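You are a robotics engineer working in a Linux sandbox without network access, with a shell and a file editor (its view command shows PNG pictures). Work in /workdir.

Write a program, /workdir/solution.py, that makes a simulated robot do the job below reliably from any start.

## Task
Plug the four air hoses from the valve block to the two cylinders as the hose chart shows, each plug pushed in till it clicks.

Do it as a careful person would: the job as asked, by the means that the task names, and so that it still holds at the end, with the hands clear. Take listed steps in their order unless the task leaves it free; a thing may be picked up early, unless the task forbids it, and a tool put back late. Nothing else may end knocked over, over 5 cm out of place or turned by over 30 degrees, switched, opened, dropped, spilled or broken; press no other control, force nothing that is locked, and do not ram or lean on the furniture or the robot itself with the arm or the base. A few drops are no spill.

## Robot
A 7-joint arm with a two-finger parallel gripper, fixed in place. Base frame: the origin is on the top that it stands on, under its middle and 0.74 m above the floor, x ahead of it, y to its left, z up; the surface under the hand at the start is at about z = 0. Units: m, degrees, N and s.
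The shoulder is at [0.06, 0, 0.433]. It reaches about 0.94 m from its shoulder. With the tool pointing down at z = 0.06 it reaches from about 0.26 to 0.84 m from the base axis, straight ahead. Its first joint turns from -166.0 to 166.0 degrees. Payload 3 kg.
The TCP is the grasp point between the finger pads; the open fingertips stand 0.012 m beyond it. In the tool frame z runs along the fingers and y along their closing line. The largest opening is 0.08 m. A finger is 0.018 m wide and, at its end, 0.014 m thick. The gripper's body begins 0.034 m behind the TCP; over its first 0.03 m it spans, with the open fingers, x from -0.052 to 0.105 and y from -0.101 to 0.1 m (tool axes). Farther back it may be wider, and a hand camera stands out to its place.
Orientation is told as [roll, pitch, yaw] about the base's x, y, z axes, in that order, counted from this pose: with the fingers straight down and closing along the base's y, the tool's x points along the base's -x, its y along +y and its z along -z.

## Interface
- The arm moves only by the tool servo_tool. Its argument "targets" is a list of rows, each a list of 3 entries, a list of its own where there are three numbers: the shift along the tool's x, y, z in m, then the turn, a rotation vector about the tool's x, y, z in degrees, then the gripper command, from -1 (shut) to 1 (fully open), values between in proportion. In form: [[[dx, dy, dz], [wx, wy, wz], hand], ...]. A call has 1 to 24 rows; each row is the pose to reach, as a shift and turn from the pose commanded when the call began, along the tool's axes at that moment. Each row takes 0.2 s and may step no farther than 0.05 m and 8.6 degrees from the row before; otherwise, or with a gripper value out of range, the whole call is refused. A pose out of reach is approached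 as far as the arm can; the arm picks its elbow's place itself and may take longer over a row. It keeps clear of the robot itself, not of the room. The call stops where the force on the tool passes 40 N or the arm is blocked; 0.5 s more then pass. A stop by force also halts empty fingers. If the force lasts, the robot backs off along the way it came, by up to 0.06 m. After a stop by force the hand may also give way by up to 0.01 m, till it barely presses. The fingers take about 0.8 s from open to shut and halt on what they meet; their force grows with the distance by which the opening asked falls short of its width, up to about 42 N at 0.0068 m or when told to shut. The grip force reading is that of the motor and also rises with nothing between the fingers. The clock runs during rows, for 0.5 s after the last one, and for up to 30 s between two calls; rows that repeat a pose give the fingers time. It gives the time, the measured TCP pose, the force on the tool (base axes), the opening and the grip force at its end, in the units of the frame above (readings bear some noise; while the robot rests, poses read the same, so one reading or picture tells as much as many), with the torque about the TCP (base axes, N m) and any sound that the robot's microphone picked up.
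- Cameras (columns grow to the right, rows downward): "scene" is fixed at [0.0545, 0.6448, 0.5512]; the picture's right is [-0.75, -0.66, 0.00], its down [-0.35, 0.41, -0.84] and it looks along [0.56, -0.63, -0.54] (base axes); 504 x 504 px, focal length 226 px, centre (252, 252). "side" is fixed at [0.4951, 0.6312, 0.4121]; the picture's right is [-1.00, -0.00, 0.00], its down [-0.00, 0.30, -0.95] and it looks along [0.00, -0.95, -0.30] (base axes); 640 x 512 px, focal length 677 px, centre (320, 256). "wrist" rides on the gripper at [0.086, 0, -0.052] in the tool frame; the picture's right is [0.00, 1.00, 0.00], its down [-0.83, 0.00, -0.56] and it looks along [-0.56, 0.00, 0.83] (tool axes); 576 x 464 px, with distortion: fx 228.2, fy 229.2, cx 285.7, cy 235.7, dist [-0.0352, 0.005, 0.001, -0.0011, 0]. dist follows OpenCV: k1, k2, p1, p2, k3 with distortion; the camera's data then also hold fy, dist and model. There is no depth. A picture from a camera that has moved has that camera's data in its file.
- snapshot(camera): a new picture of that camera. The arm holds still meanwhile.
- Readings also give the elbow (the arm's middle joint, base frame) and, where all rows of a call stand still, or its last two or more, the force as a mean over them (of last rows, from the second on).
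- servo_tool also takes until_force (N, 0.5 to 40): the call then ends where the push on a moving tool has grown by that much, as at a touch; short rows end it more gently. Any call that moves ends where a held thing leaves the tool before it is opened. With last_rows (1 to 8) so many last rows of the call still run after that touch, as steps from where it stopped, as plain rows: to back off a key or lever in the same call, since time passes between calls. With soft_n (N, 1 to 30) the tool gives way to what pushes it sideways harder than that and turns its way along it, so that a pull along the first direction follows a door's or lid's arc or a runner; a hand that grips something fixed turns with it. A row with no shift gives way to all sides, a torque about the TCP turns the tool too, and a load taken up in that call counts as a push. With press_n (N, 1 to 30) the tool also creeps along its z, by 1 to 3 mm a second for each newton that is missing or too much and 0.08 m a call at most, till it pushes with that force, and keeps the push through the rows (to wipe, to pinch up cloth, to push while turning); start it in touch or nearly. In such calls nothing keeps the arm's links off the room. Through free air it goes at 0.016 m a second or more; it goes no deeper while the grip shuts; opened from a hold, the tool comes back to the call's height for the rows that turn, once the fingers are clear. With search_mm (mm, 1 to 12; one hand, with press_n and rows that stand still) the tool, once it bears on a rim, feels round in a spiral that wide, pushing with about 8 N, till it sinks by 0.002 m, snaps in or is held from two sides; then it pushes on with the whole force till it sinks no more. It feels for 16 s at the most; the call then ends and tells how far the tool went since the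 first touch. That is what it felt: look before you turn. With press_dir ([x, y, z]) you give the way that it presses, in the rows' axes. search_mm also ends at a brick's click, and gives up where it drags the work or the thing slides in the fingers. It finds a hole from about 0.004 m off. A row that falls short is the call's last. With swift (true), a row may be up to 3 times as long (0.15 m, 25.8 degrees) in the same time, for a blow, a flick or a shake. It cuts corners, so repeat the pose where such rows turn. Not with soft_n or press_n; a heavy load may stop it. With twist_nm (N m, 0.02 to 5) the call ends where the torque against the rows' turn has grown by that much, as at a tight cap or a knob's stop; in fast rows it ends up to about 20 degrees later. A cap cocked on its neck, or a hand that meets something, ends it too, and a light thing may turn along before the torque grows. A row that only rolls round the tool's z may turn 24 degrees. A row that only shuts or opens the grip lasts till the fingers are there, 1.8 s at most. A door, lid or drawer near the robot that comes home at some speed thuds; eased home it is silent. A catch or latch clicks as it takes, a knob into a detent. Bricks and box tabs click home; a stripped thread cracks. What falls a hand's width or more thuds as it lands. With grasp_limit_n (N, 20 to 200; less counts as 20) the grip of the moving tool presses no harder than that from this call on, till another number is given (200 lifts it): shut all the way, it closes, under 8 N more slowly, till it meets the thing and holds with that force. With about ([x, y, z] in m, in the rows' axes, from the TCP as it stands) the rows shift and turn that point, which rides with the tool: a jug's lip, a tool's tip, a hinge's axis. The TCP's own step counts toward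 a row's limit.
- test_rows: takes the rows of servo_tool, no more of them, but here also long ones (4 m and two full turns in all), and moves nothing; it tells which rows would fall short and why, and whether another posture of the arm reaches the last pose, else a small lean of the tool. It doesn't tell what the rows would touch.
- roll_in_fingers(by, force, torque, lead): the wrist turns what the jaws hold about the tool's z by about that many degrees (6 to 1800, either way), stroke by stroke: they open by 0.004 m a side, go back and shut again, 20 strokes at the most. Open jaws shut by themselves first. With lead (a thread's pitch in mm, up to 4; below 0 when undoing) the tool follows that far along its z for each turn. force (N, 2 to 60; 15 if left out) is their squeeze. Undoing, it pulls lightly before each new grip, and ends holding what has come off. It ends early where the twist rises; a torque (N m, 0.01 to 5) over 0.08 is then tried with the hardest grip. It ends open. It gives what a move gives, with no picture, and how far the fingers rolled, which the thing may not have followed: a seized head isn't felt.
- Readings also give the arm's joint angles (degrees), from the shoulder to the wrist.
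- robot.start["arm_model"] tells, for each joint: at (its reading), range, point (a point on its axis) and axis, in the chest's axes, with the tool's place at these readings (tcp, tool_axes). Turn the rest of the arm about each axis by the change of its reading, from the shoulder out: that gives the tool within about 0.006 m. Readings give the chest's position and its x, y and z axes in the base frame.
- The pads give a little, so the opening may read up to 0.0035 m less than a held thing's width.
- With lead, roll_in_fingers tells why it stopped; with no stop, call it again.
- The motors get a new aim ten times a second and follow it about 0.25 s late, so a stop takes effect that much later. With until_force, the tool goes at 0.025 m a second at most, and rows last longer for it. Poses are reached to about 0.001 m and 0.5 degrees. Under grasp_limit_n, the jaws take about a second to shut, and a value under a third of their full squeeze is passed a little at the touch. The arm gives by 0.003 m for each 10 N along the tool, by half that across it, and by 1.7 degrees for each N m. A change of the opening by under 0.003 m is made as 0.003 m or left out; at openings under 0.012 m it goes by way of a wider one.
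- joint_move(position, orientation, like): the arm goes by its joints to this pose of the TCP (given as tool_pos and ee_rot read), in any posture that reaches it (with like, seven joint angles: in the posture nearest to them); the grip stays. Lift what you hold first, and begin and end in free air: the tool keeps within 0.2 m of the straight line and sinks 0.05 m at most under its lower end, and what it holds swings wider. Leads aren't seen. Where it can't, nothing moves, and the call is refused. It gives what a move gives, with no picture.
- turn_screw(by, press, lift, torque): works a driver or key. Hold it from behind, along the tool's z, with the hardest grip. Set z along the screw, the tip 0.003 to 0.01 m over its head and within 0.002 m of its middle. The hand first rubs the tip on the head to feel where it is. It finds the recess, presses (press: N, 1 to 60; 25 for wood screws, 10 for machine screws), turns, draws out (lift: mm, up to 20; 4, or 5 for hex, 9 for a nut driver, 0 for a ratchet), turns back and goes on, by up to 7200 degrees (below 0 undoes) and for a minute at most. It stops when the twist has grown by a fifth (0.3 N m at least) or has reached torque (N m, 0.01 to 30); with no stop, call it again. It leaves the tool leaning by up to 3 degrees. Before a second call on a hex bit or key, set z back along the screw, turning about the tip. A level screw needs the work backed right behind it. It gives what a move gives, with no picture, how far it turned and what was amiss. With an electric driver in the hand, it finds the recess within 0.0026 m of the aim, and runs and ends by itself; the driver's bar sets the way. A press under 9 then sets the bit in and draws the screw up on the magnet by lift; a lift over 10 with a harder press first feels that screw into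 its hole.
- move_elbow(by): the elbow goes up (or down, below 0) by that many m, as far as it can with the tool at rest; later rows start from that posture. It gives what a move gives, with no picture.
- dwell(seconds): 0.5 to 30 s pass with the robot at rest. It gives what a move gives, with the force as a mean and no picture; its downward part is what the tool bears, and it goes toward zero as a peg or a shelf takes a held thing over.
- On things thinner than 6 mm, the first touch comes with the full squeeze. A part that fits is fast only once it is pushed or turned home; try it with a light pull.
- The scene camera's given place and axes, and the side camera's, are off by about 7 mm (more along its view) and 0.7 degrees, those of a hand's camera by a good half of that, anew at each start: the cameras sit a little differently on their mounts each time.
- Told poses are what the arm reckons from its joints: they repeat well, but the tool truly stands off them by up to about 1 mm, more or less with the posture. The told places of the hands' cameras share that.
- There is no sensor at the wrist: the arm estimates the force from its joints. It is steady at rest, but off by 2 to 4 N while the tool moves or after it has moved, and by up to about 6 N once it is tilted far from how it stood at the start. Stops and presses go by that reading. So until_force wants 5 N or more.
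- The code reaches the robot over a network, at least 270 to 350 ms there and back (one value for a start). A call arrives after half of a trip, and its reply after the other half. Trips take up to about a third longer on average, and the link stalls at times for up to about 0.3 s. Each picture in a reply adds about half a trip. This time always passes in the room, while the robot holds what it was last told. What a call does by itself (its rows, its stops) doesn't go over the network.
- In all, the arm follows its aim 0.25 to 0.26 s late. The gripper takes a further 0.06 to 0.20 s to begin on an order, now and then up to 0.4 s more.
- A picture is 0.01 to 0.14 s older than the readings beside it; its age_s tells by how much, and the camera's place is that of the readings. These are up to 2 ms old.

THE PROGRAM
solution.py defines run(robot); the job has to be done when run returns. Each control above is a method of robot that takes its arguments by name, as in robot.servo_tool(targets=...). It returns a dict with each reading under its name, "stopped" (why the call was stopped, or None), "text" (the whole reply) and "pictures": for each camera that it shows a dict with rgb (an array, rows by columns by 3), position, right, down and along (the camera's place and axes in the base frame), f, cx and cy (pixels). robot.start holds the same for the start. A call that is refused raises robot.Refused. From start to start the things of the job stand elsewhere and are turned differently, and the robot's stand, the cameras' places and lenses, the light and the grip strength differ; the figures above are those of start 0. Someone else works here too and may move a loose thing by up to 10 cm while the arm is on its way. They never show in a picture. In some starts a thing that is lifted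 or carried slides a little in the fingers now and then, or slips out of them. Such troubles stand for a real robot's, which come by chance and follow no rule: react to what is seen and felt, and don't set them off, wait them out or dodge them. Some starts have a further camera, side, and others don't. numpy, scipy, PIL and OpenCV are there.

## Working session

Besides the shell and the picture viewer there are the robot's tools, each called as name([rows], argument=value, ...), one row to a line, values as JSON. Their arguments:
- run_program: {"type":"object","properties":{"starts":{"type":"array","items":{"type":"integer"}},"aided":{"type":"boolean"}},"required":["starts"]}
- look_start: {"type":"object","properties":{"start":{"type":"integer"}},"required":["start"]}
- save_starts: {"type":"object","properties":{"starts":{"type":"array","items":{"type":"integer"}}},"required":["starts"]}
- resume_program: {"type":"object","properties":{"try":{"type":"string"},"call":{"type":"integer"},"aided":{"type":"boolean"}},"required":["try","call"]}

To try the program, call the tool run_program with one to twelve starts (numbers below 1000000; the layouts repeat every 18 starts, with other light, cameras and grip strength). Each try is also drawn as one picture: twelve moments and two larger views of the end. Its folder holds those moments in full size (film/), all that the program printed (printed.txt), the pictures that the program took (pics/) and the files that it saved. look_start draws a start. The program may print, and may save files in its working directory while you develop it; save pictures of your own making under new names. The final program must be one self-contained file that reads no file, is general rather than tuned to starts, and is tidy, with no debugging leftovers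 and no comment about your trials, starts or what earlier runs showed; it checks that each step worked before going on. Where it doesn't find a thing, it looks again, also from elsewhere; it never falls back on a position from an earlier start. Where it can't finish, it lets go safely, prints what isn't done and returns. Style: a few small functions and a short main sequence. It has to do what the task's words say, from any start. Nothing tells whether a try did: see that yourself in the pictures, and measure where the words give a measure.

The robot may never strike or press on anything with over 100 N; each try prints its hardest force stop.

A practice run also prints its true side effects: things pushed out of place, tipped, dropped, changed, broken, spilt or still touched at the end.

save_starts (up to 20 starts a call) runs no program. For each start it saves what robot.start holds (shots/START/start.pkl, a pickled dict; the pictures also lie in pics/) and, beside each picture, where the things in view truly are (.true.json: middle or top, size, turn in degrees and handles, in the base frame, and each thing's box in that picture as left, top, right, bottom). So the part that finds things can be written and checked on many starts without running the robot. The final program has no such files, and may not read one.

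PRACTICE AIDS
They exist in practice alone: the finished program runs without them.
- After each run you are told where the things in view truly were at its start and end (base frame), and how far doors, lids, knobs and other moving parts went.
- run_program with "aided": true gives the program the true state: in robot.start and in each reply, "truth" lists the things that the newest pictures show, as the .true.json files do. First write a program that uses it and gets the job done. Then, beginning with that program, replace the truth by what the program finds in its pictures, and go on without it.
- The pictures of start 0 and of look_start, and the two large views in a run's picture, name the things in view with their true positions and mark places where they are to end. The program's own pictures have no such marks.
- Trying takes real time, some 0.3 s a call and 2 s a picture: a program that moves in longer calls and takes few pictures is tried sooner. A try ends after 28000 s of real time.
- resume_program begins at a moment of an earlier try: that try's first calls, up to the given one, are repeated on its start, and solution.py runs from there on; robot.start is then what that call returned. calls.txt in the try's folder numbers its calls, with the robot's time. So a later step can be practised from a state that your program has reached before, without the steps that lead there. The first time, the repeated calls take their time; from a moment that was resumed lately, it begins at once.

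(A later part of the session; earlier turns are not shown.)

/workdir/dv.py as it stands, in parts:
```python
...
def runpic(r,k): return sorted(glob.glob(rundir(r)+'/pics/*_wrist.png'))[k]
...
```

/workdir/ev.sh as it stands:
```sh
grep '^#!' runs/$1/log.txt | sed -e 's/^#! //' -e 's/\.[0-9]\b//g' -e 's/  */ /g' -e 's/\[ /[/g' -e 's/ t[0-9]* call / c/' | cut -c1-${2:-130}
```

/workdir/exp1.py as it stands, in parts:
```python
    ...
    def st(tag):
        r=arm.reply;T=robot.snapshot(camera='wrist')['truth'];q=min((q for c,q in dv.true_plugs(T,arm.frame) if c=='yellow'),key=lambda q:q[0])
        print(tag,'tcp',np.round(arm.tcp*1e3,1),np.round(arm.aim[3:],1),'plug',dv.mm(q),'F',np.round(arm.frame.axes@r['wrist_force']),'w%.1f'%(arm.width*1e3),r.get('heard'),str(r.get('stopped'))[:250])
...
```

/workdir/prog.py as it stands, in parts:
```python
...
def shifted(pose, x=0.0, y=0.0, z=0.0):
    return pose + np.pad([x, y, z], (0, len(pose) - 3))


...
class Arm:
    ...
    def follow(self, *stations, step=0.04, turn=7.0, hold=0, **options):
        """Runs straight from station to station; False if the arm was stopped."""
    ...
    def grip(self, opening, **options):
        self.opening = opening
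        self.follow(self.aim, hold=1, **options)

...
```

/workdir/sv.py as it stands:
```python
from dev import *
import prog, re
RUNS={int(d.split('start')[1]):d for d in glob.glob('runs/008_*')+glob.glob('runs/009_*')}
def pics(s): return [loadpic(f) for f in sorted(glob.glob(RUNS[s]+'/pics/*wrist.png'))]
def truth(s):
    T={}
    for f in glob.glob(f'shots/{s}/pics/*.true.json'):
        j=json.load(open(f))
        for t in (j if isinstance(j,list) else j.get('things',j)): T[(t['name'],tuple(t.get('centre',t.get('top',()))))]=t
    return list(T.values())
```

```bash
cd /workdir && grep -n "STOP" -B6 -A6 runs/019_start36007/log.txt | cut -c1-400 | sed -n 1,80p; cat dbg.py
```

```text
183-  t338 [ 131.7   21.9  16.5  109   5] e [-0.2  0.1  0.3] F [ 1.  0. -0.] w19.8 q [-21, 43, -4, 132, 16, 10, -13] s0.0 {'until_force': 10}  
184-  t340 [ 131.7   21.9  16.5  109   5] e [-0.1  0.1  0.5] F [ 1. -0.  0.] w4.2 q [-21, 43, -4, 132, 16, 10, -13] s0.0 {'grasp_limit_n': 20}  
185-  t342 [ 131.7   21.9  45.0  109   5] e [-0.1  0.2 -0.1] F [ 2.  1. -3.] w4.2 q [-19, 39, -5, 135, 15, 12, -12] s0.0 {'until_force': 12}  
186-  t350 [ 212.6  166.9  45.0   87   5] e [-0.4  0.1  0.1] F [-1.  1. -2.] w4.2 q [-10, 35, 7, 150, 33, 0, 11] s0.0 {'until_force': 12}  
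187-  t351 [ 212.6  166.9  33.8   87   5] e [-0.3  0.4  0.2] F [ 3.  0. -1.] w4.2 q [-11, 37, 8, 148, 33, -2, 10] s0.0   
188-  t353 [ 212.6  166.9  13.8   87   5] e [ 0.5 -1.1  3.8] F [2. 1. 3.] w4.2 q [-12, 40, 8, 146, 32, -4, 10] s0.0 {'until_force': 10} stopped in row 6: the force on the tool changed by as much a 
189:#!     STOP [ 212.6  166.9  13.8   87   5] [213. 166.  18.] in row 6: the force on the tool changed by as much a
190-  t354 [ 213.0  165.8  17.6   87   5] e [-0.1  1.1 -0.2] F [1. 1. 1.] w19.8 q [-12, 40, 8, 147, 33, -4, 10] s0.0   
191-  t358 [ 212.9  165.8  87.6   87   5] e [-0.5  1.1 -1.4] F [-0. -2. -4.] w20.0 q [-5, 26, 2, 153, 32, 5, 13] s0.1 {'until_force': 12}  
192-  t362 [ 218.8  166.6 230.0  180  25] e [ 0.5  0.1 -0.3] F [ 2.  2. -2.] w80.1 q [-3, 6, 0, 143, -11, 59, -44] s0.6   
193-  pic 47 call 172
194-  t364 [ 220.0   10.0 250.0  180  25] e [ 0.1 -0.2 -0.7] F [ 2.  3. -1.] w80.1 q [-6, 16, -6, 126, -23, 55, -41] s0.2   
195-  pic 48 call 174
--
276-  pic 67 call 246
277-## close [ 156.3  219.6  14.1  112 -14] err al -1.9 ac 0.5 z 3.5 h 2 p -9
278-  t518 [ 157.1  217.7 101.3  112   1] e [-0.6 -0.1 -0. ] F [ 2.  0. -3.] w44.0 q [-14, 20, 5, 169, 11, -8, 4] s1.1   
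279-  t520 [ 157.1  217.7  41.3  112   1] e [ 0.1  0.4 -0.1] F [ 3.  1. -1.] w26.0 q [-14, 36, 5, 162, 10, -18, 4] s0.7   
280-  t522 [ 157.1  217.7  21.3  112   1] e [-0.9 -1.3  1.2] F [-2.  1.  4.] w26.6 q [-14, 41, 5, 160, 10, -20, 4] s0.5 {'until_force': 10}  
281-  t523 [ 157.1  217.7  21.3  112   1] e [ 0.6 -3.5  6.7] F [-0.  1. -0.] w0.0 q [-15, 39, 5, 160, 9, -19, 4] s0.5 {'grasp_limit_n': 200} stopped in row 2: the force on the tool passed its limit at  
282:#!     STOP [ 157.1  217.7  21.3  112   1] [158. 214.  28.] in row 2: the force on the tool passed its limit at 
283-  t525 [ 157.6  214.2  28.0  111   1] e [-0.1  0.2  0. ] F [ 0.  1. -2.] w26.0 q [-15, 39, 5, 161, 9, -19, 4] s0.5   
284-  t528 [ 157.6  214.2  98.0  111   1] e [-0.1  1.3 -0.2] F [ 1.  3. -3.] w26.0 q [-14, 21, 5, 168, 11, -8, 4] s1.1 {'until_force': 12}  
285-#!     take failed
286-  t532 [ 218.8  166.6 230.0  180  25] e [-0.5  1.8  0.4] F [ 1.  2. -2.] w79.9 q [-19, 6, 16, 143, -12, 59, -43] s0.6   
287-  pic 68 call 254
288-  t534 [ 220.0   10.0 250.0  180  25] e [-0.8  0.8  0.7] F [-1.  0. -1.] w79.9 q [-21, 16, 9, 126, -28, 56, -38] s0.2   
# ---- development only
import sys as _sys, pickle as _pickle, time as _time, traceback as _tb
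_sys.path.insert(0, '/workdir')
import dv as _dv
_log = open('log.txt', 'w', buffering=1)
_S = {'n': 0, 'pics': 0, 'calls': 0, 'T': {}}
def _p(*a): print(*a, file=_log)
def _pp(*a): _p('#!', *a)
_mm = _dv.mm
def _wrap(obj, name, before=None, after=None):
    isdict = isinstance(obj, dict); f = obj[name] if isdict else getattr(obj, name)
    def g(*a, **k):
        if before: before(*a, **k)
        r = f(*a, **k)
        if after: after(r, *a, **k)
        return r
    if isdict: obj[name] = g
    else: setattr(obj, name, g)
def _after_follow(ok, arm, *st, **k):
    r = arm.reply; want = st[-1]
    _p('  t%.0f' % r['time'], _mm(want), 'e', np.round((arm.tcp - want[:3]) * 1e3, 1), 'F', np.round(arm.frame.axes @ r['wrist_force'], 0), 'w%.1f' % (r['width'] * 1e3),
       'q', [round(a) for a in r['joint angles']], 's%.1f' % arm.strain(want), {a: b for a, b in k.items() if a not in ('step', 'hold', 'press_dir')} or '', (r['stopped'] or '')[:60], r.get('heard') or '')
    if 'press_n' in k: _p('## press', np.round((arm.tcp - want[:3]) * 1e3, 1), r.get('heard'), 'w%.1f' % (r['width'] * 1e3), str(r['stopped'])[17:70])
    if r['stopped'] and 'press_n' not in k: _pp('    STOP', _mm(want), np.round(arm.tcp * 1e3), r['stopped'][8:60])
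    if r.get('heard') and 'press_n' not in k: _pp('    HEARD', r['heard'], _mm(want))
_wrap(Arm, 'follow', after=_after_follow)
class _Rob:
    def __init__(s, r): s._r = r; s.start = r.start; s.Refused = r.Refused
    def __getattr__(s, n):
        def f(**k):
            q = getattr(s._r, n)(**k); _S['calls'] += 1
            if n == 'snapshot':
                _S['pics'] += 1; _S['T'] = q.get('truth', [])
            return q
        return f
def _after_look(v, arm):
    v.k = _S['pics']; v.T = _S['T']; _p('  pic', v.k, 'call', _S['calls'])
_wrap(Arm, 'look', after=_after_look)
def _truth_near(arm, colour, pose):
    T = [q for c, q in _dv.true_plugs(_S['T'], arm.frame) if c == colour]
    if not T or pose is None: return ''
    q = min(T, key=lambda q: length(q[:3] - pose[:3])); e = pose - q
    return 'err al %.1f ac %.1f z %.1f h %.0f p %.0f' % (e[:3] @ toward(q[3]) * 1e3, e[:3] @ toward(q[3] + 90) * 1e3, e[2] * 1e3, nearest_turn(e[3], 0), e[4])
def _after_scene(r, scene, views, *a):
    scene.views = views
_wrap(Scene, '__init__', after=_after_scene)
def _after_next(step, pl):
    sc = pl.scene; _S['n'] += 1
    order = min(permutations(pl.hoses), key=lambda o: pl.plan(o)[0]); costs = ' '.join(c[0] + '%.1f' % s.cost + '*' * (s.goal is not None) for c, s in zip(order, pl.plan(order)[1]))
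    im = _dv.draw(sc.views, sc, step, '%d ' % _S['n'] + costs); cv2.imwrite('step%02d.png' % _S['n'], im[..., ::-1])
    _pickle.dump(dict(frame=(pl.arm.frame.origin, pl.arm.frame.facing), mount=pl.arm.mount, pics=[v.k for v in sc.views], clicked=sc.seated, T=[v.T for v in sc.views], history=[(h.plug.socket, h.grasp.kind, h.held) for h in pl.history]), open('step%02d.pkl' % _S['n'], 'wb'))
    st = ' '.join(p.colour[0] + ('H' if p.home else '?' if not p.match else 'R' if pl.trouble(p, p.pose[None])[0, 0] < 1.2 else 'S' if pl.trouble(p, p.pose[None])[0, 0] > 3.9 else 'm') for p in sc.plugs)
    _pp('%d t%.0f call %d' % (_S['n'], pl.arm.reply['time'], _S['calls']), st, step and '| %s%d %s %d %s -> %s' % (step.plug.colour[0], step.plug.socket, step.grasp.kind + str(step.grasp.lean), step.grasp.turn, _mm(step.held), 'IN' if step.goal is None else _mm(step.goal)))
_wrap(Planner, 'next_step', after=_after_next)
_wrap(Arm, 'unwind', before=lambda arm: _S.update(q=arm.reply['joint angles']), after=lambda r, arm: abs(_S['q'][2]) > 40 and _p('## unwind', np.round(_S['q']), np.round(arm.reply['joint angles']), arm.reply['time'], arm.reply['stopped']))
_G = globals()
_wrap(_G, 'look_closely', after=lambda r, arm, step, *a: _pp('    close: none') if r is None else _p('## close', _mm(r), _truth_near(arm, step.plug.colour, r)))
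_wrap(_G, 'take', after=lambda r, arm, *a: r or _pp('    take failed'))
_wrap(_G, 'carry', after=lambda r, arm, *a: r or _pp('    carry failed w %.1f' % (arm.width * 1e3)))
_wrap(_G, 'push_home', after=lambda r, arm, *a: r or _pp('    push failed'))
_wrap(_G, 'fit_sockets', after=lambda r, *a: _p('## sockets', r))
_wrap(_G, 'calibrate', after=lambda r, *a: _p('## mount', np.round(r * 1e3, 1)))
MOST_STEPS = 24
_t0 = _time.time()
def _before_follow(arm, *st, **k):
    if 'press_n' in k: arm.look(); _p('## inhand pic', _S['pics'], _truth_near(arm, _S['plug'].colour, seated_pose(_S['plug'].socket) + [0.0173, 0, 0, 0, 0]))
_wrap(Arm, 'follow', before=_before_follow)
_wrap(_G, 'carry_out', before=lambda arm, step, *a: _S.update(plug=step.plug))
_run = run
def run(robot):
    try: _run(_Rob(robot))
    except Exception: _pp(_tb.format_exc()); print(_tb.format_exc())
    try:
        sc = _S.get('last')
        if sc: cv2.imwrite('step99.png', _dv.draw(sc.views, sc, None, 'end')[..., ::-1])
    except Exception: pass
    _pp('steps', _S['n'], 'calls', _S['calls'], 'real %.0f s' % (_time.time() - _t0)); print('steps', _S['n'])
_wrap(Scene, '__init__', after=lambda r, scene, *a: _S.update(last=scene))

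import os as _os
if _os.path.exists('/workdir/resume.txt'):
    _r, _n = open('/workdir/resume.txt').read().split()
    _d = _pickle.load(open(_dv.rundir(_r) + '/step%02d.pkl' % int(_n), 'rb'))
    def find_rail(arm): arm.adopt(Frame(*_d['frame'])); arm.aim[3] = nearest_turn(arm.aim[3], 180); arm.mount = _d['mount']
    def find_wiring(arm): return _dv.WIRING
    _wrap(_G, 'survey', before=lambda arm, wiring, clicked, *a: _S['n'] or clicked.update(_d['clicked']))
```

```bash
cd /workdir && cat src/f_plan.py
```

```text
# ---------------------------------------------------------------- ways to take hold

@dataclass(frozen=True)
class Grasp:
    kind: str          # by the sleeve's "sides", by the plug's "ends", or by the "hose" behind it
    turn: float        # the hand's heading less the plug's
    lean: float
    along: float       # the TCP lies this far ahead of the sleeve's middle,
    above: float       # this far above it
    back: float        # and this far back against the hand's heading
    opening: float
    widths: tuple      # between which the jaws stop on a good hold
    squeeze: float

    def hand(self, plugs, tilt=0):
        """The hand's poses for plugs at these poses."""
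        heading = plugs[..., 3] + self.turn
        place = plug_points(plugs, self.along) + self.above * toward(heading + 90, 90 - tilt) - self.back * toward(heading)
        lean = np.clip(self.lean + plugs[..., 4] * np.cos(np.radians(self.turn)), 0, 35)
        return np.concatenate([place, vector(heading, lean, tilt)], axis=-1)

    def footprint(self, plugs):
        """The places on the bench that have to be free of other things."""
        if self.kind == "ends":
            return plug_points(plugs, np.arange(-0.03, 0.036, 0.005))
        half = self.opening / 2 + 0.013
        along, across = np.meshgrid([-0.008, 0, 0.008], np.linspace(-half, half, 11))
        return plug_points(plugs, self.along + along.ravel(), across.ravel())


FORWARD = Grasp("sides", 0, 15, 0, 0.0072, 0.002, 0.026, (0.013, 0.02), 200)
BY_ENDS = Grasp("ends", 90, 30, 0.0035, 0.0143, 0.0083, 0.046, (0.026, 0.034), 20)
BY_HOSE = Grasp("hose", 0, 5, 0, 0.0098, 0, 0.02, (0.002, 0.009), 20)
INSERTION_GRASPS = [FORWARD, replace(FORWARD, lean=30, above=0.0082, back=0.0047)]
MOVING_GRASPS = (INSERTION_GRASPS + [replace(FORWARD, turn=turn) for turn in (180, -180)]
                 + [replace(BY_ENDS, turn=turn) for turn in (90, -90)]
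                 + [replace(BY_ENDS, turn=turn, lean=35, above=0.0118, back=0.0119) for turn in (90, -90)])
NO = 100.0  # the cost of what can't be done; 1 is about as bad as one more step
FIXTURES = [(-0.0345, 0, 0.036, 0.35, 0.015), (-0.03, 0, 0.031, 0.325, BLOCK_TOP),
            (-0.032, 0, 0.018, 0.08, SOLENOID_TOP), (-0.585, 0, 0.5, 0.5, 0.3)]  # the rail and what is behind it


def hand_outline(hands, opening):
    """Points on the low edges of the hand at these poses."""
    half, sides = opening / 2, (-1, 1)
    fingers = [(x, side * (half + y), z) for x, side in product((-0.009, 0.009), sides)
               for y, z in ((0, 0.012), (0.014, 0.012), (0.018, -0.005), (0.026, -0.02))]
    body = [(side * x, y, z) for side, y in product(sides, np.linspace(-0.1, 0.1, 11))
            for x, z in ((0.02, -0.034), (0.032, -0.055))]
    boxes = [(x, y, z) for y in (-0.02, 0, 0.02)
             for x, z in ((-0.052, -0.042), (0.066, -0.048), (0.09, -0.031), (0.105, -0.05))]
    return hands[..., None, :3] + np.array(fingers + body + boxes) @ hand_axes(hands)


def clearance(points, boxes):
    """How far sets of points stay from upright boxes, each given by its middle, its half sides and its top."""
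    x, y, z = np.moveaxis(np.float32(points), -1, 0)
    return np.min([np.maximum(np.maximum(abs(x - mid_x) - depth, abs(y - mid_y) - width), z - top).min(axis=-1)
                   for mid_x, mid_y, depth, width, top in boxes], axis=0)


def plug_boxes(sockets):
    return [(0.025, SOCKET_Y[socket], 0.025, 0.009, SOCKET_Z + 0.009) for socket in sockets]


def awkwardness(arm, hands, opening, seated):
    """The cost of hand poses that are hard to reach or close to the rail, the seated plugs or the robot's stand."""
    strain, points = arm.strain(hands), hand_outline(hands, opening)
    gap = np.minimum(clearance(points, FIXTURES + plug_boxes(seated)), clearance(arm.frame.outer(points), [STAND]))
    return NO * ((strain > 1) | (gap < 0.0015)) + 0.6 * strain ** 2 + 0.3 * ramp(gap, 0.008, 0.002)


def hand_at_socket(arm, grasp, socket, seated):
    """The hand's pose with the plug home, tilted about the plug as far as the reach or the room asks for."""
    tilts = np.arange(-24, 25, 6)
    hands = grasp.hand(np.tile(seated_pose(socket), (len(tilts), 1)), tilts)
    return hands[np.argmin(awkwardness(arm, hands, grasp.opening, seated) + abs(tilts) / 150)]


# ---------------------------------------------------------------- how hoses behave

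def from_loop(points, hose):
    """How far the points lie outside the loop that the hose makes once it is plugged in."""
    left, right = (SOCKET_Y[plug.socket] for plug in hose.ends)
    return np.hypot(np.maximum(points[..., 0] - 0.125, 0), points[..., 1] - (left + right) / 2) - (right - left) / 2


def dragged(poses, x, y, heading, pull):
    """The poses of plugs that are pulled to new places, which lays them flat and turns them to the heading."""
    flat = vector(SLEEVE_RADIUS, nearest_turn(heading, poses[..., 3]), 0)
    rest = poses[..., 2:] + ramp(pull, 0, 0.06)[..., None] * (flat - poses[..., 2:])
    return np.concatenate([vector(x, y, 0)[..., :2], rest], axis=-1)


def towed(plug, places):
    """Where a plug ends up when the hose's other plug is laid at the places."""
    away = (plug.at(0) - places[..., :3]) * [1, 1, 0]
    pull = np.maximum(length(away) - HOSE_SPAN, 0)
    x, y, _ = (plug.at(0) - unit(away) * pull[..., None]).T
    return dragged(plug.pose, x, y, heading_of(away), pull)


def slid(poses, side, socket):
    """Where plugs on a side (-1 is left) are pulled or pushed to when the hose's other plug goes into the socket."""
    x, y = poses[..., 0], side * (poses[..., 1] - SOCKET_Y[socket])
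    nearest, farthest = (np.sqrt(np.maximum(span ** 2 - (x - SEATED_X) ** 2, 0.01)) for span in (0.29, 0.38))
    pull, push = np.maximum(y - farthest, 0), np.maximum(nearest - y, 0)
    after = dragged(poses, x + (0.16 - x) * np.minimum(3 * pull, 1), SOCKET_Y[socket] + side * (y - pull + push),
                    INWARD - 90 * side, pull)
    after[..., 3] += side * np.minimum(270 * push, 35)
    return after


# ---------------------------------------------------------------- choosing the next step

@dataclass
class Step:
    cost: float
    plug: Plug = None        # None where nothing is to be done yet
    grasp: Grasp = None
    held: np.ndarray = None  # the pose of what the fingers close on: the plug, or a place on its hose
    goal: np.ndarray = None  # where that is to be laid down; None to plug it in


class Planner:
    """Chooses the order of the hoses, and moves plugs so that each can be taken from behind in its turn.

    Costs have a column for each pose and a row for each stage. A stage is a set of hoses that have been
    plugged in meanwhile, with their loops in the way; stage 0 is now.
    """
    MOVE, STUCK = 1.2, 10.0
    STAGES = [set(colours) for count in range(len(COLOURS)) for colours in combinations(COLOURS, count)]
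    PLACES = np.array(list(product(np.arange(0.09, 0.28, 0.015), np.arange(-0.3, 0.41, 0.02), [SLEEVE_RADIUS])))

    def __init__(self, arm, scene, history):
        self.arm, self.scene, self.history = arm, scene, history
        self.hoses = {colour: hose for colour, hose in scene.hoses.items() if hose.loose}
        self.waiting = {colour: self.hose_trouble({plug: plug.pose[None] for plug in hose.ends})[:, 0]
                        for colour, hose in self.hoses.items()}
        self.ways = {plug: self.ways_to_move(plug) for hose in self.hoses.values() for plug in hose.loose}

    def others(self, plug):
        """The other hoses, each with the stages at which it is a loop."""
        return [(hose, np.array([[colour in stage or not hose.loose] for stage in self.STAGES]))
                for colour, hose in self.scene.hoses.items() if colour != plug.colour]

    def overhang(self, poses):
        """From 0 for places well on the bench to 1 for those at its edge."""
        return ramp(poses[..., 0], self.scene.edge - 0.025, self.scene.edge)

    def repetition(self, plug, grasp, poses):
        """For holds that have been tried at these places before."""
        return 0.45 * sum(length(poses[:, :2] - step.held[:2]) < 0.02 for step in self.history
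                          if step.plug.socket == plug.socket and step.grasp.kind == grasp.kind) ** 2

    def hold_cost(self, plug, grasp, poses):
        """For the hand to get at the plug or its hose; from inside a loop, the hose would be threaded through."""
        def crowding(room):
            return 2 * (room.min(axis=1) < 0.001) + 3 * (room < 0.006).mean(axis=1)

        hands, feet = grasp.hand(poses), grasp.footprint(poses)
        cost = np.tile(awkwardness(self.arm, hands, grasp.opening, self.scene.seated) + grasp.lean / 100
                       + NO * (abs(poses[:, 4]) > (45 if grasp.kind == "sides" else 20))
                       + self.repetition(plug, grasp, poses) + 2 * self.overhang(poses) ** 2, (len(self.STAGES), 1))
        for hose, looped in self.others(plug):
            now = later = crowding(hose.room[cells(feet)])
            if hose.loose:
                gap = clearance(hand_outline(hands, grasp.opening), plug_boxes(end.socket for end in hose.ends))
                later = crowding(abs(from_loop(feet, hose)) - 0.012) + NO * (gap < 0.0015)
            fenced = (from_loop(poses, hose) < 0.01) & (from_loop(seated_pose(plug.socket), hose) > 0)
            cost += np.where(looped, 2 * later + 6 * fenced, now)
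        return cost

    def trouble(self, plug, poses):
        """What a plug costs: little if it can be taken to go in, else a move, unless it is stuck."""
        costs = [self.hold_cost(plug, grasp, poses) for grasp in MOVING_GRASPS]
        direct = np.min(costs[:len(INSERTION_GRASPS)], axis=0) + 1.5 * (abs(poses[:, 4]) > 20)
        unseen = (plug.match == 0) & (length(poses[:, :2] - plug.pose[:2]) < 0.06)
        return np.minimum(np.minimum(direct, self.MOVE + np.min(costs, axis=0)) + NO * unseen, self.STUCK)

    def aftermath(self, first, poses):
        """What the hose's other plug, now at the poses, will cost once the first is plugged in."""
        second = self.hoses[first.colour].other(first)
        return np.zeros((1, 1)) if second.home else self.trouble(second, slid(poses, second.side, first.socket))

    def hose_trouble(self, poses):
        """What a hose costs with each of its plugs at the poses given for it, beginning with the better one."""
        cost = np.min([self.trouble(first, poses[first]) + self.aftermath(first, poses[second])
                       for first, second in permutations(poses) if not first.home], axis=0)
        cost[1:] += 6 * sum(map(self.overhang, poses.values()))  # while it waits, it may be swept off the bench
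        return cost

    def disturbance(self, plug, places, trailing):
        """For taking a plug across other hoses to the places, and laying its hose over them or by their plugs."""
        hose_line = np.linspace(trailing[:, :3], places, 50, axis=1)
        swept = np.concatenate([np.linspace(plug.at(0), places, 30, axis=1)[:, 2:], hose_line[:, 20:]], axis=1)
        cost = np.zeros((len(self.STAGES), 1))
        for hose, looped in self.others(plug):
            on_top = hose.ends[0].colour in self.hoses[plug.colour].under
            shaky = max(self.overhang(end.pose) for end in hose.ends)
            weight = np.where(looped, 2.5, 0.1 + 1.4 * on_top + 4 * shaky) if hose.loose else 0.7
            cost = cost + weight * (hose.room[cells(swept)].min(axis=1) < 0.006) + 0.4 * on_top
            for near in hose.loose:
                beside = length(hose_line[..., :2] - near.pose[:2]).min(axis=1)
                cost = cost + np.where(looped, 0.8, 0.4) * ramp(beside, 0.04, 0.02)
        return cost

    def resting_places(self, plug):
        """Poses where the plug could be laid, the cost of each with the trouble left, and of the way there."""
        other, edge = self.hoses[plug.colour].other(plug), self.scene.edge
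        places = self.PLACES[(plug.side * (self.PLACES[:, 1] - other.pose[1]) > 0.1)
                             & (length(self.PLACES - plug.at(0)) > 0.025)]
        trailing = np.tile(other.pose, (len(places), 1)) if other.home else towed(other, places)
        chord = (places - trailing[:, :3]) * [1, 1, 0]
        if other.home:
            heading = INWARD - plug.side * np.full(len(places), 95)
            cost = NO * (length(chord) > 0.37) + 8 * np.maximum(0.3 - length(chord), 0)
        else:
            heading = nearest_turn(heading_of(chord), plug.pose[3])
            cost = 8 * (HOSE_SPAN - length(chord))
        poses = np.column_stack([places, heading, 0 * heading])
        cost += 1 + 1.5 * length(places - plug.at(0))
        cost += 4 * ramp(plug_points(poses, [-0.04, 0.03])[..., 0].max(axis=1), edge - 0.05, edge) ** 2
        cost += ramp(clearance(hand_outline(FORWARD.hand(poses), FORWARD.opening), FIXTURES), 0.02, 0) / 2
        return poses, cost + self.hose_trouble({plug: poses, other: trailing}), self.disturbance(plug, places, trailing)

    def holds(self, plug):
        """The ways to take hold of a plug or its hose: the grasp, the held thing's pose and the plug's lead on that."""
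        if plug.match:
            yield from ((grasp, plug.pose, 0) for grasp in MOVING_GRASPS)
        line = self.hoses[plug.colour].line[::-plug.side]
        run = 0.02 + np.cumsum(length(np.diff(line, axis=0, prepend=line[:1])))
        hidden = 0 if plug.match else max(HOSE_SPAN - run[-1], 0)
        for k, turn in product(range(8, min(len(line) - 30, 100), 6), (0, 180, -180)):
            heading = nearest_turn(heading_of(line[k - 5] - line[k + 5]), plug.pose[3])
            yield replace(BY_HOSE, turn=turn), np.array([*line[k, :2], 0.003, heading, 0]), hidden + run[k]

    def ways_to_move(self, plug):
        """For the best holds: the grasp, the held pose, the goals, and their costs if it is done now or in its turn."""
        poses, costs, disturbance = self.resting_places(plug)
        holds = [(self.hold_cost(plug, grasp, held[None]) + (lead > 0) + 8 * lead, grasp, held, lead)
                 for grasp, held, lead in self.holds(plug)]
        fatigue = sum(0.05 + 0.2 * (step.plug.colour == plug.colour) for step in self.history if step.goal is not None)
        ways = []
        for cost, grasp, held, lead in sorted(holds, key=lambda hold: hold[0][0, 0])[:6]:
            goals = np.column_stack([plug_points(poses, -lead), poses[:, 3:]])
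            goals[:, 2] = 0.003 if lead else SLEEVE_RADIUS
            total = costs + self.hold_cost(plug, grasp, goals)[0] / 3 + fatigue
            ways.append((grasp, held, goals, total + cost[0] + disturbance, total + cost + 1 + 6 * self.overhang(plug.pose)))
        return ways

    def insertions(self, plug):
        pose, seated = plug.pose[None], self.scene.seated
        after = self.aftermath(plug, self.hoses[plug.colour].other(plug).pose[None])
        for grasp in INSERTION_GRASPS if plug.match else ():
            cost = self.hold_cost(plug, grasp, pose) + after + self.repetition(plug, grasp, pose)
            at_socket = awkwardness(self.arm, hand_at_socket(self.arm, grasp, plug.socket, seated), grasp.opening, seated)
            yield Step(cost[0, 0] + at_socket + 1.5 * (abs(plug.pose[4]) > 20), plug, grasp, plug.pose)

    def options(self, colour, stage):
        """What can be done now about a hose whose turn comes at the stage."""
        yield Step(min(self.waiting[colour][stage], 14) if stage else NO / 2)
        for plug in self.hoses[colour].loose:
            yield from () if stage else self.insertions(plug)
            for grasp, held, goals, now, in_turn in self.ways[plug]:
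                yield Step(now[stage].min(), plug, grasp, held, goals[now[stage].argmin()])
                yield Step(in_turn[stage].min() if stage else NO)

    def plan(self, order):
        """The cost of an order and a step for each hose. A begun hose comes first, then upper and nearer ones."""
        cost, steps = 0, []
        for k, colour in enumerate(order):
            hose = self.hoses[colour]
            steps.append(min(self.options(colour, self.STAGES.index(set(order[:k]))), key=lambda step: step.cost))
            cost += steps[-1].cost + 2.5 * len(hose.under & set(order[k:]))
            cost += k * (8 * (len(hose.loose) == 1) - 2 * hose.line[:, 0].mean())
        return cost, steps

    def next_step(self):
        """The best plan's step for its last hose that needs one now; None if nothing can be done."""
        _, steps = min(map(self.plan, permutations(self.hoses)), key=lambda plan: plan[0])
        return next((step for step in reversed(steps) if step.plug), None)
```

```bash
cd /workdir && ls runs/019_start36007 | head -30; ls runs/019_start36007/pics | sed -n 60,72p; sed -n 270,300p runs/019_start36007/log.txt | cut -c1-220; grep -n "70 N\|hardest" -r runs/019_start36007/*.txt | head; sed -n 245,256p runs/019_start36007/calls.txt | cut -c1-300
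```

```text
calls.txt
film
film.png
log.txt
pics
printed.txt
solution.py
step01.pkl
step01.png
step02.pkl
step02.png
step03.pkl
step03.png
step04.pkl
step04.png
step05.pkl
step05.png
step06.pkl
step06.png
step07.pkl
step07.png
step08.pkl
step08.png
step09.pkl
step09.png
step10.pkl
step10.png
step11.pkl
step11.png
step12.pkl
106_wrist.png
109_wrist.json
109_wrist.png
111_wrist.json
111_wrist.png
126_wrist.json
126_wrist.png
132_wrist.json
132_wrist.png
134_wrist.json
134_wrist.png
136_wrist.json
136_wrist.png
  t507 [ 200.0 -140.0 250.0  180  25] e [-0.5 -0.4 -0.3] F [ 0.  4. -3.] w80.1 q [-14, 33, -7, 98, -22, 61, -53] s0.0   
  pic 65 call 242
#! 11 t507 call 242 rm rS yH yS bR bm gH gH | y6 sides15 0 [ 158.6  220.4   8.0  123   0] -> IN
  t514 [ 157.5  131.1 115.2  123  15] e [ 0.2 -0.9 -0.3] F [ 2.  1. -3.] w80.1 q [-11, 20, -6, 150, 1, 25, -6] s0.0   
  pic 66 call 244
  t516 [ 241.0  186.1 115.2  123  15] e [ 0.2 -0.6 -0.1] F [ 2.  1. -0.] w80.1 q [-3, 20, 0, 149, 5, 25, 4] s0.0   
  pic 67 call 246
## close [ 156.3  219.6  14.1  112 -14] err al -1.9 ac 0.5 z 3.5 h 2 p -9
  t518 [ 157.1  217.7 101.3  112   1] e [-0.6 -0.1 -0. ] F [ 2.  0. -3.] w44.0 q [-14, 20, 5, 169, 11, -8, 4] s1.1   
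  t520 [ 157.1  217.7  41.3  112   1] e [ 0.1  0.4 -0.1] F [ 3.  1. -1.] w26.0 q [-14, 36, 5, 162, 10, -18, 4] s0.7   
  t522 [ 157.1  217.7  21.3  112   1] e [-0.9 -1.3  1.2] F [-2.  1.  4.] w26.6 q [-14, 41, 5, 160, 10, -20, 4] s0.5 {'until_force': 10}  
  t523 [ 157.1  217.7  21.3  112   1] e [ 0.6 -3.5  6.7] F [-0.  1. -0.] w0.0 q [-15, 39, 5, 160, 9, -19, 4] s0.5 {'grasp_limit_n': 200} stopped in row 2: the force on the tool passed its limit at  
#!     STOP [ 157.1  217.7  21.3  112   1] [158. 214.  28.] in row 2: the force on the tool passed its limit at 
  t525 [ 157.6  214.2  28.0  111   1] e [-0.1  0.2  0. ] F [ 0.  1. -2.] w26.0 q [-15, 39, 5, 161, 9, -19, 4] s0.5   
  t528 [ 157.6  214.2  98.0  111   1] e [-0.1  1.3 -0.2] F [ 1.  3. -3.] w26.0 q [-14, 21, 5, 168, 11, -8, 4] s1.1 {'until_force': 12}  
#!     take failed
  t532 [ 218.8  166.6 230.0  180  25] e [-0.5  1.8  0.4] F [ 1.  2. -2.] w79.9 q [-19, 6, 16, 143, -12, 59, -43] s0.6   
  pic 68 call 254
  t534 [ 220.0   10.0 250.0  180  25] e [-0.8  0.8  0.7] F [-1.  0. -1.] w79.9 q [-21, 16, 9, 126, -28, 56, -38] s0.2   
  pic 69 call 256
  t536 [ 200.0 -140.0 250.0  180  25] e [-0.9  0.5  0.8] F [ 2.  2. -1.] w79.9 q [-24, 33, 5, 98, -28, 63, -49] s0.0   
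  pic 70 call 258
  t541 [ 300.0 -200.0 220.0  210  25] e [-0.2  1.1  1.8] F [-0.  1. -1.] w79.9 q [-20, 47, 7, 81, -37, 58, -69] s0.0   
  pic 71 call 260
  t544 [ 160.0  -50.0 200.0  180  25] e [-0.3  1.5  0.4] F [ 3.  2. -1.] w79.9 q [-26, 24, 4, 122, -33, 50, -41] s0.0   
  pic 72 call 262
  t547 [ 300.0  250.0 200.0  150  25] e [-0.8  1.6  0.2] F [ 0.  1. -0.] w79.9 q [-8, 10, 19, 144, -6, 51, 1] s0.4   
  pic 73 call 264
#! 12 t547 call 264 rm rS yH yS bR bm gH gH | y6 hose5 0 [ 214.0   58.0   3.0   79   0] -> [ 253.1  -52.9   3.0   85   0]
  t556 [ 148.5  -14.6 112.8   79   5] e [-0.6  0.7  0.5] F [-1.  2. -1.] w79.9 q [-26, 30, 0, 132, 7, 22, 23] s0.0   
  pic 74 call 266
245 516.2 s servo_tool
246 516.5 s snapshot
247 518.5 s servo_tool
248 519.9 s servo_tool
249 521.8 s servo_tool
250 523.1 s servo_tool
251 524.8 s servo_tool
252 528.4 s servo_tool
253 531.8 s servo_tool
254 532.1 s snapshot
255 534.1 s servo_tool
256 534.5 s snapshot
```

```bash
cd /workdir && for s in 36004 36017 36000 36002 36003 36006 36009 36011 36016 36008 36012; do echo "== $s"; bash ev.sh 019_start$s 110 | grep -v "^[0-9]* c[0-9]" ; done
```

```text
== 36004
steps 12 calls 312 real 962 s
== 36017
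steps 10 calls 273 real 824 s
== 36000
 STOP [116 161 15 72 15] [117. 160. 18.] in row 5: the force on the tool changed by as much a
steps 12 calls 314 real 965 s
== 36002
steps 14 calls 353 real 1104 s
== 36003
steps 11 calls 293 real 951 s
== 36006
steps 12 calls 314 real 1030 s
== 36009
 STOP [210 -121 16 110 15] [211. -123. 22.] in row 6: the force on the tool changed by as much a
 STOP [75 234 20 183 35] [76. 235. 23.] in row 6: the force on the tool changed by as much a
 STOP [132 402 20 176 35] [132. 403. 22.] in row 5: the force on the tool changed by as much a
steps 15 calls 372 real 1251 s
== 36011
 STOP [234 400 23 162 30] [234. 401. 24.] in row 6: the force on the tool changed by as much a
steps 15 calls 373 real 1096 s
== 36016
 STOP [192 65 78 50 15] [192. 65. 52.] in row 2: the held thing left the tool; the commande
 carry failed w 0
 STOP [59 -164 78 160 30] [59. -164. 50.] in row 2: the held thing left the tool; the commande
 carry failed w 18
 STOP [58 -163 23 160 30] [58. -163. 31.] in row 6: the force on the tool passed its limit at 
 STOP [110 -197 78 191 30] [110. -198. 44.] in row 1: the held thing left the tool; the commande
 carry failed w 5
 STOP [110 -197 23 191 30] [111. -199. 29.] in row 6: the force on the tool changed by as much a
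steps 17 calls 427 real 1392 s
== 36008
steps 10 calls 273 real 832 s
== 36012
steps 12 calls 314 real 1004 s
```

```bash
cd /workdir && python3 -c "
import cv2,numpy as np,glob
d='runs/019_start36007/pics/'
fs=sorted(glob.glob(d+'24[46]_wrist.png'))
print(fs)
im=np.hstack([cv2.resize(cv2.imread(f),None,fx=1.3,fy=1.3) for f in fs]); cv2.imwrite('v/a.png',im)
"; cat runs/019_start36007/printed.txt | head -20
```

```text
[]
All four hoses are plugged in.
steps 18Traceback (most recent call last):
  File "<string>", line 6, in <module>
    im=np.hstack([cv2.resize(cv2.imread(f),None,fx=1.3,fy=1.3) for f in fs]); cv2.imwrite('v/a.png',im)
    return _nx.concatenate(arrs, 1, dtype=dtype, casting=casting)
           ~~~~~~~~~~~~~~~^^^^^^^^^^^^^^^^^^^^^^^^^^^^^^^^^^^^^^^
ValueError: need at least one array to concatenate
```

View /workdir/v/a.png

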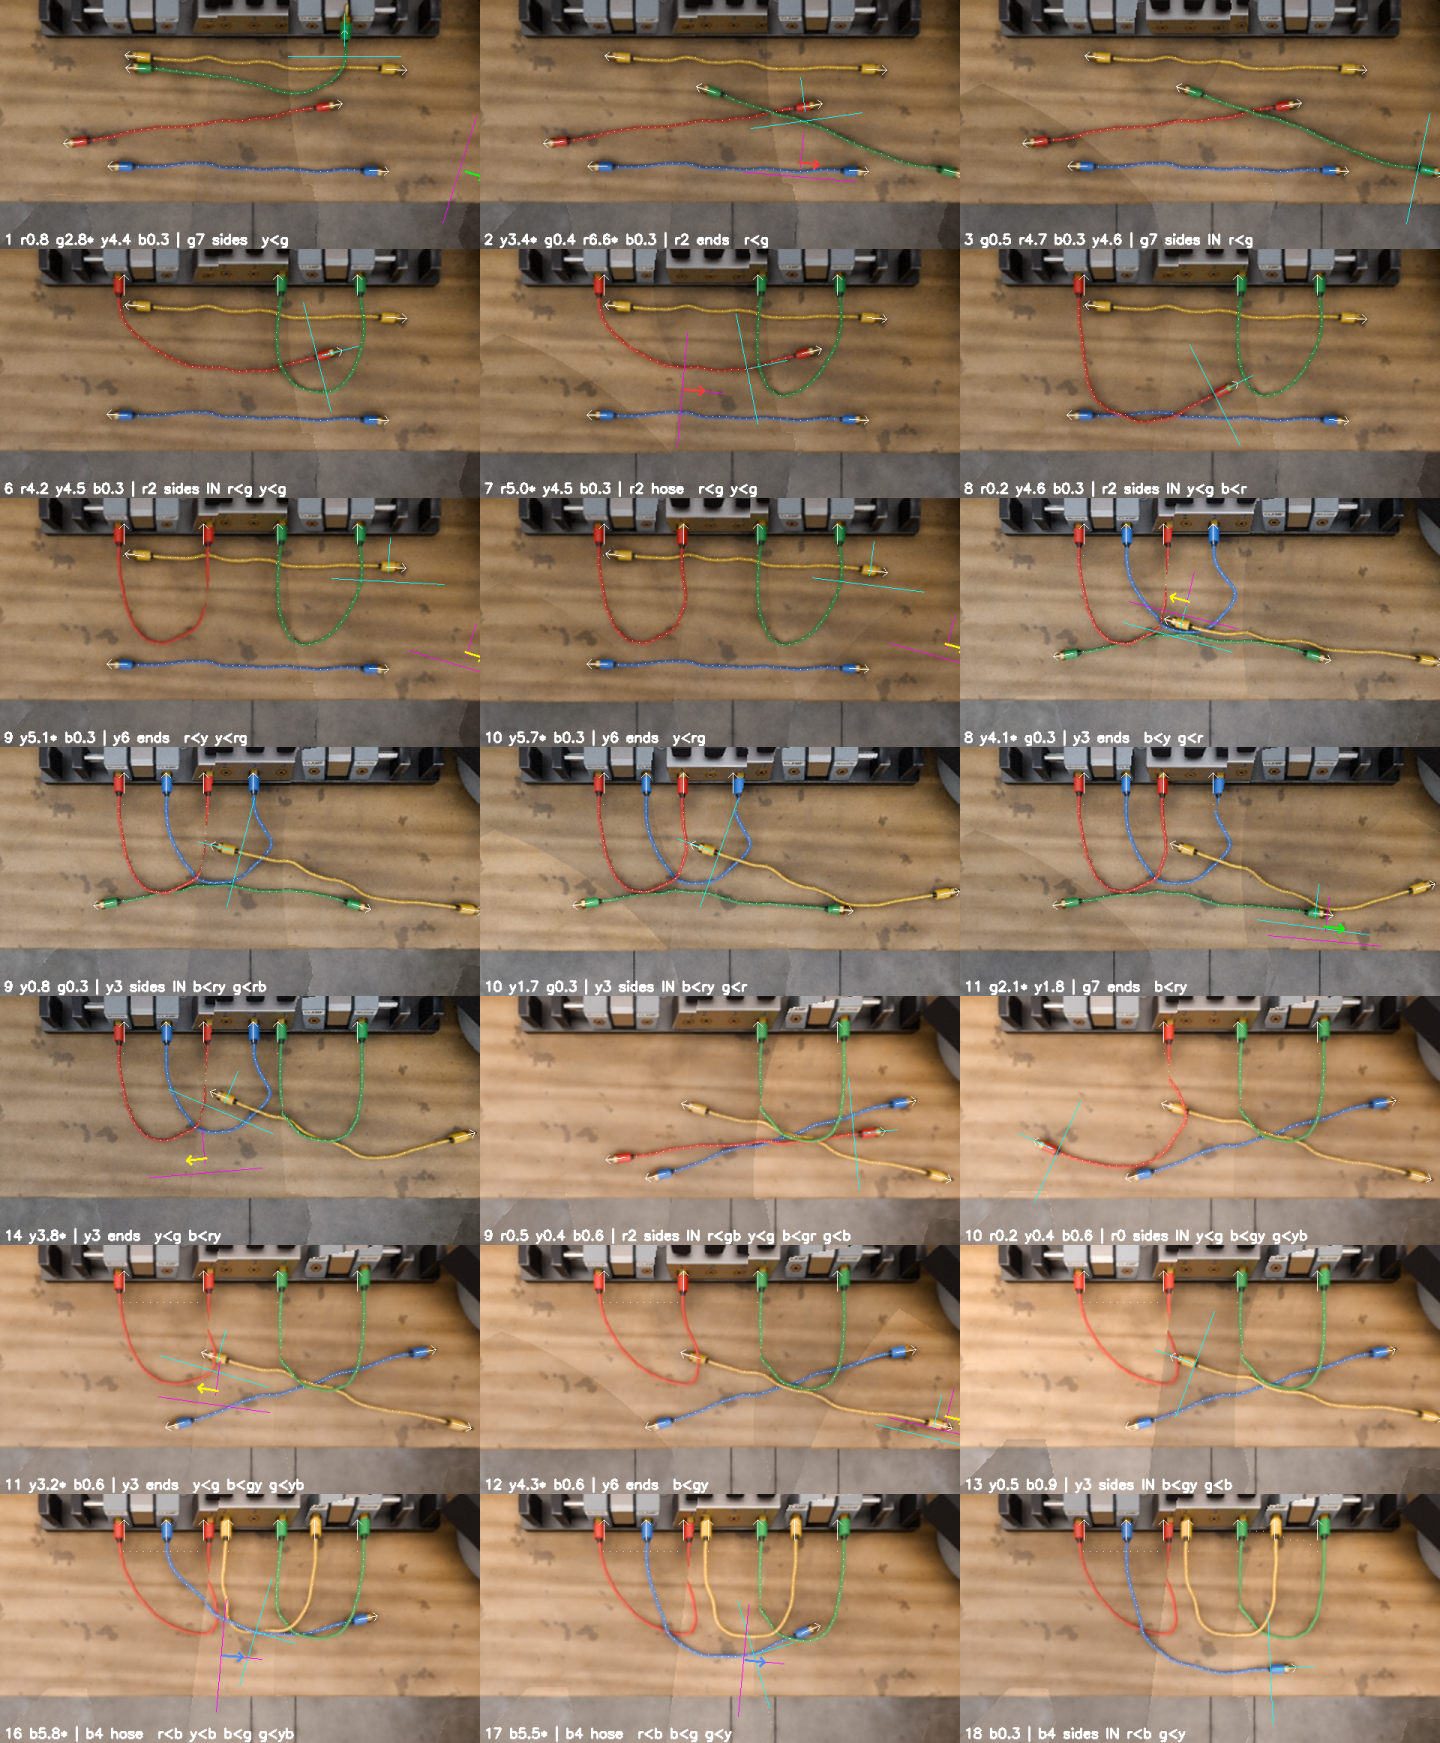

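```bash
cd /workdir && ls runs/019_start36007/pics | grep png | sort -n | sed -n 64,72p; python3 -c "
import cv2,numpy as np,glob,os
d='runs/019_start36007/pics/'
fs=sorted(glob.glob(d+'*_wrist.png'),key=lambda f:int(os.path.basename(f).split('_')[0]))
fs=[f for f in fs if 242<=int(os.path.basename(f).split('_')[0])<=247]
print(fs)
im=np.hstack([cv2.resize(cv2.imread(f),None,fx=1.3,fy=1.3) for f in fs[-2:]]); cv2.imwrite('v/a.png',im)
"
```

```text
263_wrist.png
265_wrist.png
278_wrist.png
280_wrist.png
282_wrist.png
284_wrist.png
286_wrist.png
295_wrist.png
297_wrist.png
[]Traceback (most recent call last):
  File "<string>", line 7, in <module>
    im=np.hstack([cv2.resize(cv2.imread(f),None,fx=1.3,fy=1.3) for f in fs[-2:]]); cv2.imwrite('v/a.png',im)
    return _nx.concatenate(arrs, 1, dtype=dtype, casting=casting)
           ~~~~~~~~~~~~~~~^^^^^^^^^^^^^^^^^^^^^^^^^^^^^^^^^^^^^^^
ValueError: need at least one array to concatenate
```

View /workdir/v/a.png

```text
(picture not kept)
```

```bash
cd /workdir && ls runs/019_start36007/pics | grep png | sort -n | tr '\n' ' '; grep -n "def pic\|def load\|pics" dv.py | head
```

```text
000_scene.png 000_side.png 000_wrist.png 002_wrist.png 004_wrist.png 007_wrist.png 010_wrist.png 012_wrist.png 015_wrist.png 017_wrist.png 020_wrist.png 023_wrist.png 025_wrist.png 028_wrist.png 030_wrist.png 033_wrist.png 035_wrist.png 051_wrist.png 054_wrist.png 056_wrist.png 059_wrist.png 061_wrist.png 077_wrist.png 079_wrist.png 082_wrist.png 085_wrist.png 087_wrist.png 102_wrist.png 104_wrist.png 106_wrist.png 109_wrist.png 111_wrist.png 126_wrist.png 132_wrist.png 134_wrist.png 136_wrist.png 139_wrist.png 141_wrist.png 156_wrist.png 161_wrist.png 164_wrist.png 166_wrist.png 168_wrist.png 170_wrist.png 184_wrist.png 186_wrist.png 188_wrist.png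 191_wrist.png 193_wrist.png 206_wrist.png 208_wrist.png 210_wrist.png 213_wrist.png 215_wrist.png 228_wrist.png 230_wrist.png 232_wrist.png 235_wrist.png 237_wrist.png 251_wrist.png 256_wrist.png 259_wrist.png 261_wrist.png 263_wrist.png 265_wrist.png 278_wrist.png 280_wrist.png 282_wrist.png 284_wrist.png 286_wrist.png 295_wrist.png 297_wrist.png 299_wrist.png 301_wrist.png 303_wrist.png 306_wrist.png 308_wrist.png 310_wrist.png 323_wrist.png 325_wrist.png 327_wrist.png 329_wrist.png 331_wrist.png 345_wrist.png 350_wrist.png 352_wrist.png 354_wrist.png 357_wrist.png 359_wrist.png 371_wrist.png 373_wrist.png 375_wrist.png 378_wrist.png 380_wrist.png 394_wrist.png 399_wrist.png 401_wrist.png 403_wrist.png 405_wrist.png 407_wrist.png 421_wrist.png 426_wrist.png 428_wrist.png 430_wrist.png 432_wrist.png 434_wrist.png 448_wrist.png 454_wrist.png 456_wrist.png 458_wrist.png 460_wrist.png 462_wrist.png 475_wrist.png 481_wrist.png 483_wrist.png 485_wrist.png 11:def views(s,ks=None,frame=None): return [mkview(p,frame or rail(s),cal[s][0]) for k,p in enumerate(pics(s)) if ks is None or k in ks]
50:def runpic(r,k): return sorted(glob.glob(rundir(r)+'/pics/*_wrist.png'))[k]
51:def loadstep(r,n):
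53:    return [mkview(runpic(r,k),f,d['mount']) for k in d['pics']],fakearm(f),d
```

```bash
cd /workdir && python3 -c "
import cv2,numpy as np,dv
fs=[dv.runpic('019_start36007',k) for k in (66,67)]
print(fs)
im=np.hstack([cv2.resize(cv2.imread(f),None,fx=1.4,fy=1.4,interpolation=cv2.INTER_CUBIC) for f in fs]); cv2.imwrite('v/b.png',im)
"
```

```text
['/workdir/runs/019_start36007/pics/284_wrist.png', '/workdir/runs/019_start36007/pics/286_wrist.png']
```

View /workdir/v/b.png

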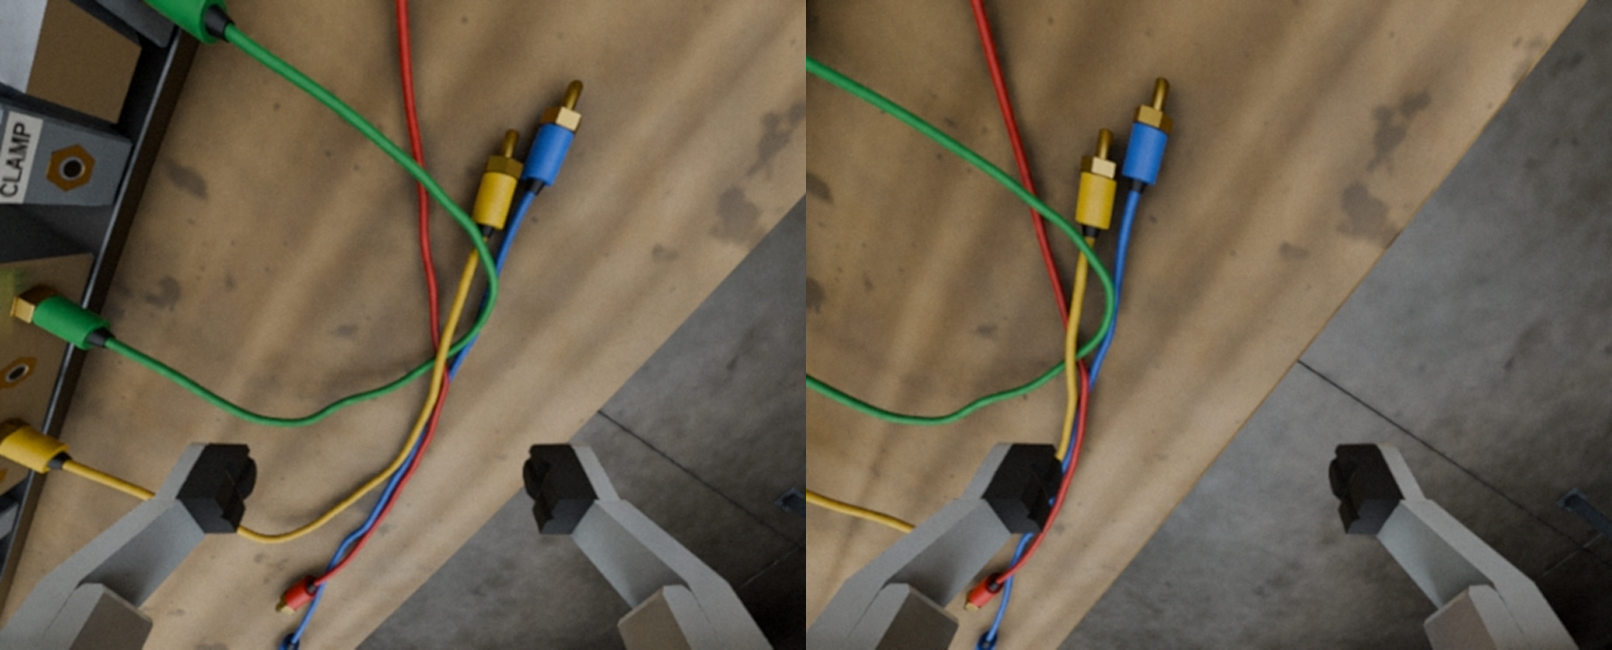

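```bash
cd /workdir && cat exp1.py; cat exp_body.py; cat build.py; cp -r src src_v4
```

```text
import sys,pickle
sys.path.insert(0,'/workdir')
import dv
def run(robot):
    d=pickle.load(open('/workdir/runs/014_start18012/step09.pkl','rb'));arm=Arm(robot);arm.adopt(Frame(*d['frame']));arm.aim[3]=nearest_turn(arm.aim[3],180);arm.mount=d['mount'];arm.opening=0
    def st(tag):
        r=arm.reply;T=robot.snapshot(camera='wrist')['truth'];q=min((q for c,q in dv.true_plugs(T,arm.frame) if c=='yellow'),key=lambda q:q[0])
        print(tag,'tcp',np.round(arm.tcp*1e3,1),np.round(arm.aim[3:],1),'plug',dv.mm(q),'F',np.round(arm.frame.axes@r['wrist_force']),'w%.1f'%(arm.width*1e3),r.get('heard'),str(r.get('stopped'))[:250])
    st('start')
    exec(open('/workdir/exp_body.py').read())
arm.follow(shifted(arm.aim,x=-0.035), step=0.0015, until_force=30);st('rows')
arm.grip(0.026);st('open')
arm.follow(shifted(arm.aim,z=0.02),until_force=12);st('up');print(np.round(arm.aim*1e3,1))
import glob,sys
src=''.join(open(f).read() for f in sorted(glob.glob('/workdir/src/*.py')))
open('/workdir/prog.py','w').write(src)
if len(sys.argv)>1: open('/workdir/solution.py','w').write(src+''.join('\n\n'+open(f).read() for f in sys.argv[1:] if f!='-'))
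```

```bash
cd /workdir && sed -i "s#014_start18012/step09#019_start36007/step11#; s#key=lambda q:q\[0\]#key=lambda q:-q[1]#" exp1.py && cat > exp_body.py <<'E'
arm.aim=np.array([.1571,.2177,.0213,112,1,0]);arm.opening=0.026
arm.grip(0,grasp_limit_n=20);st('soft')
arm.follow(shifted(arm.aim,z=0.01),until_force=12);st('up')
arm.follow(shifted(arm.aim,z=0.03),until_force=12,grasp_limit_n=200);st('tight');print(arm.reply['grip_force'])
E
python3 build.py exp1.py
```

```text
(no output)
```

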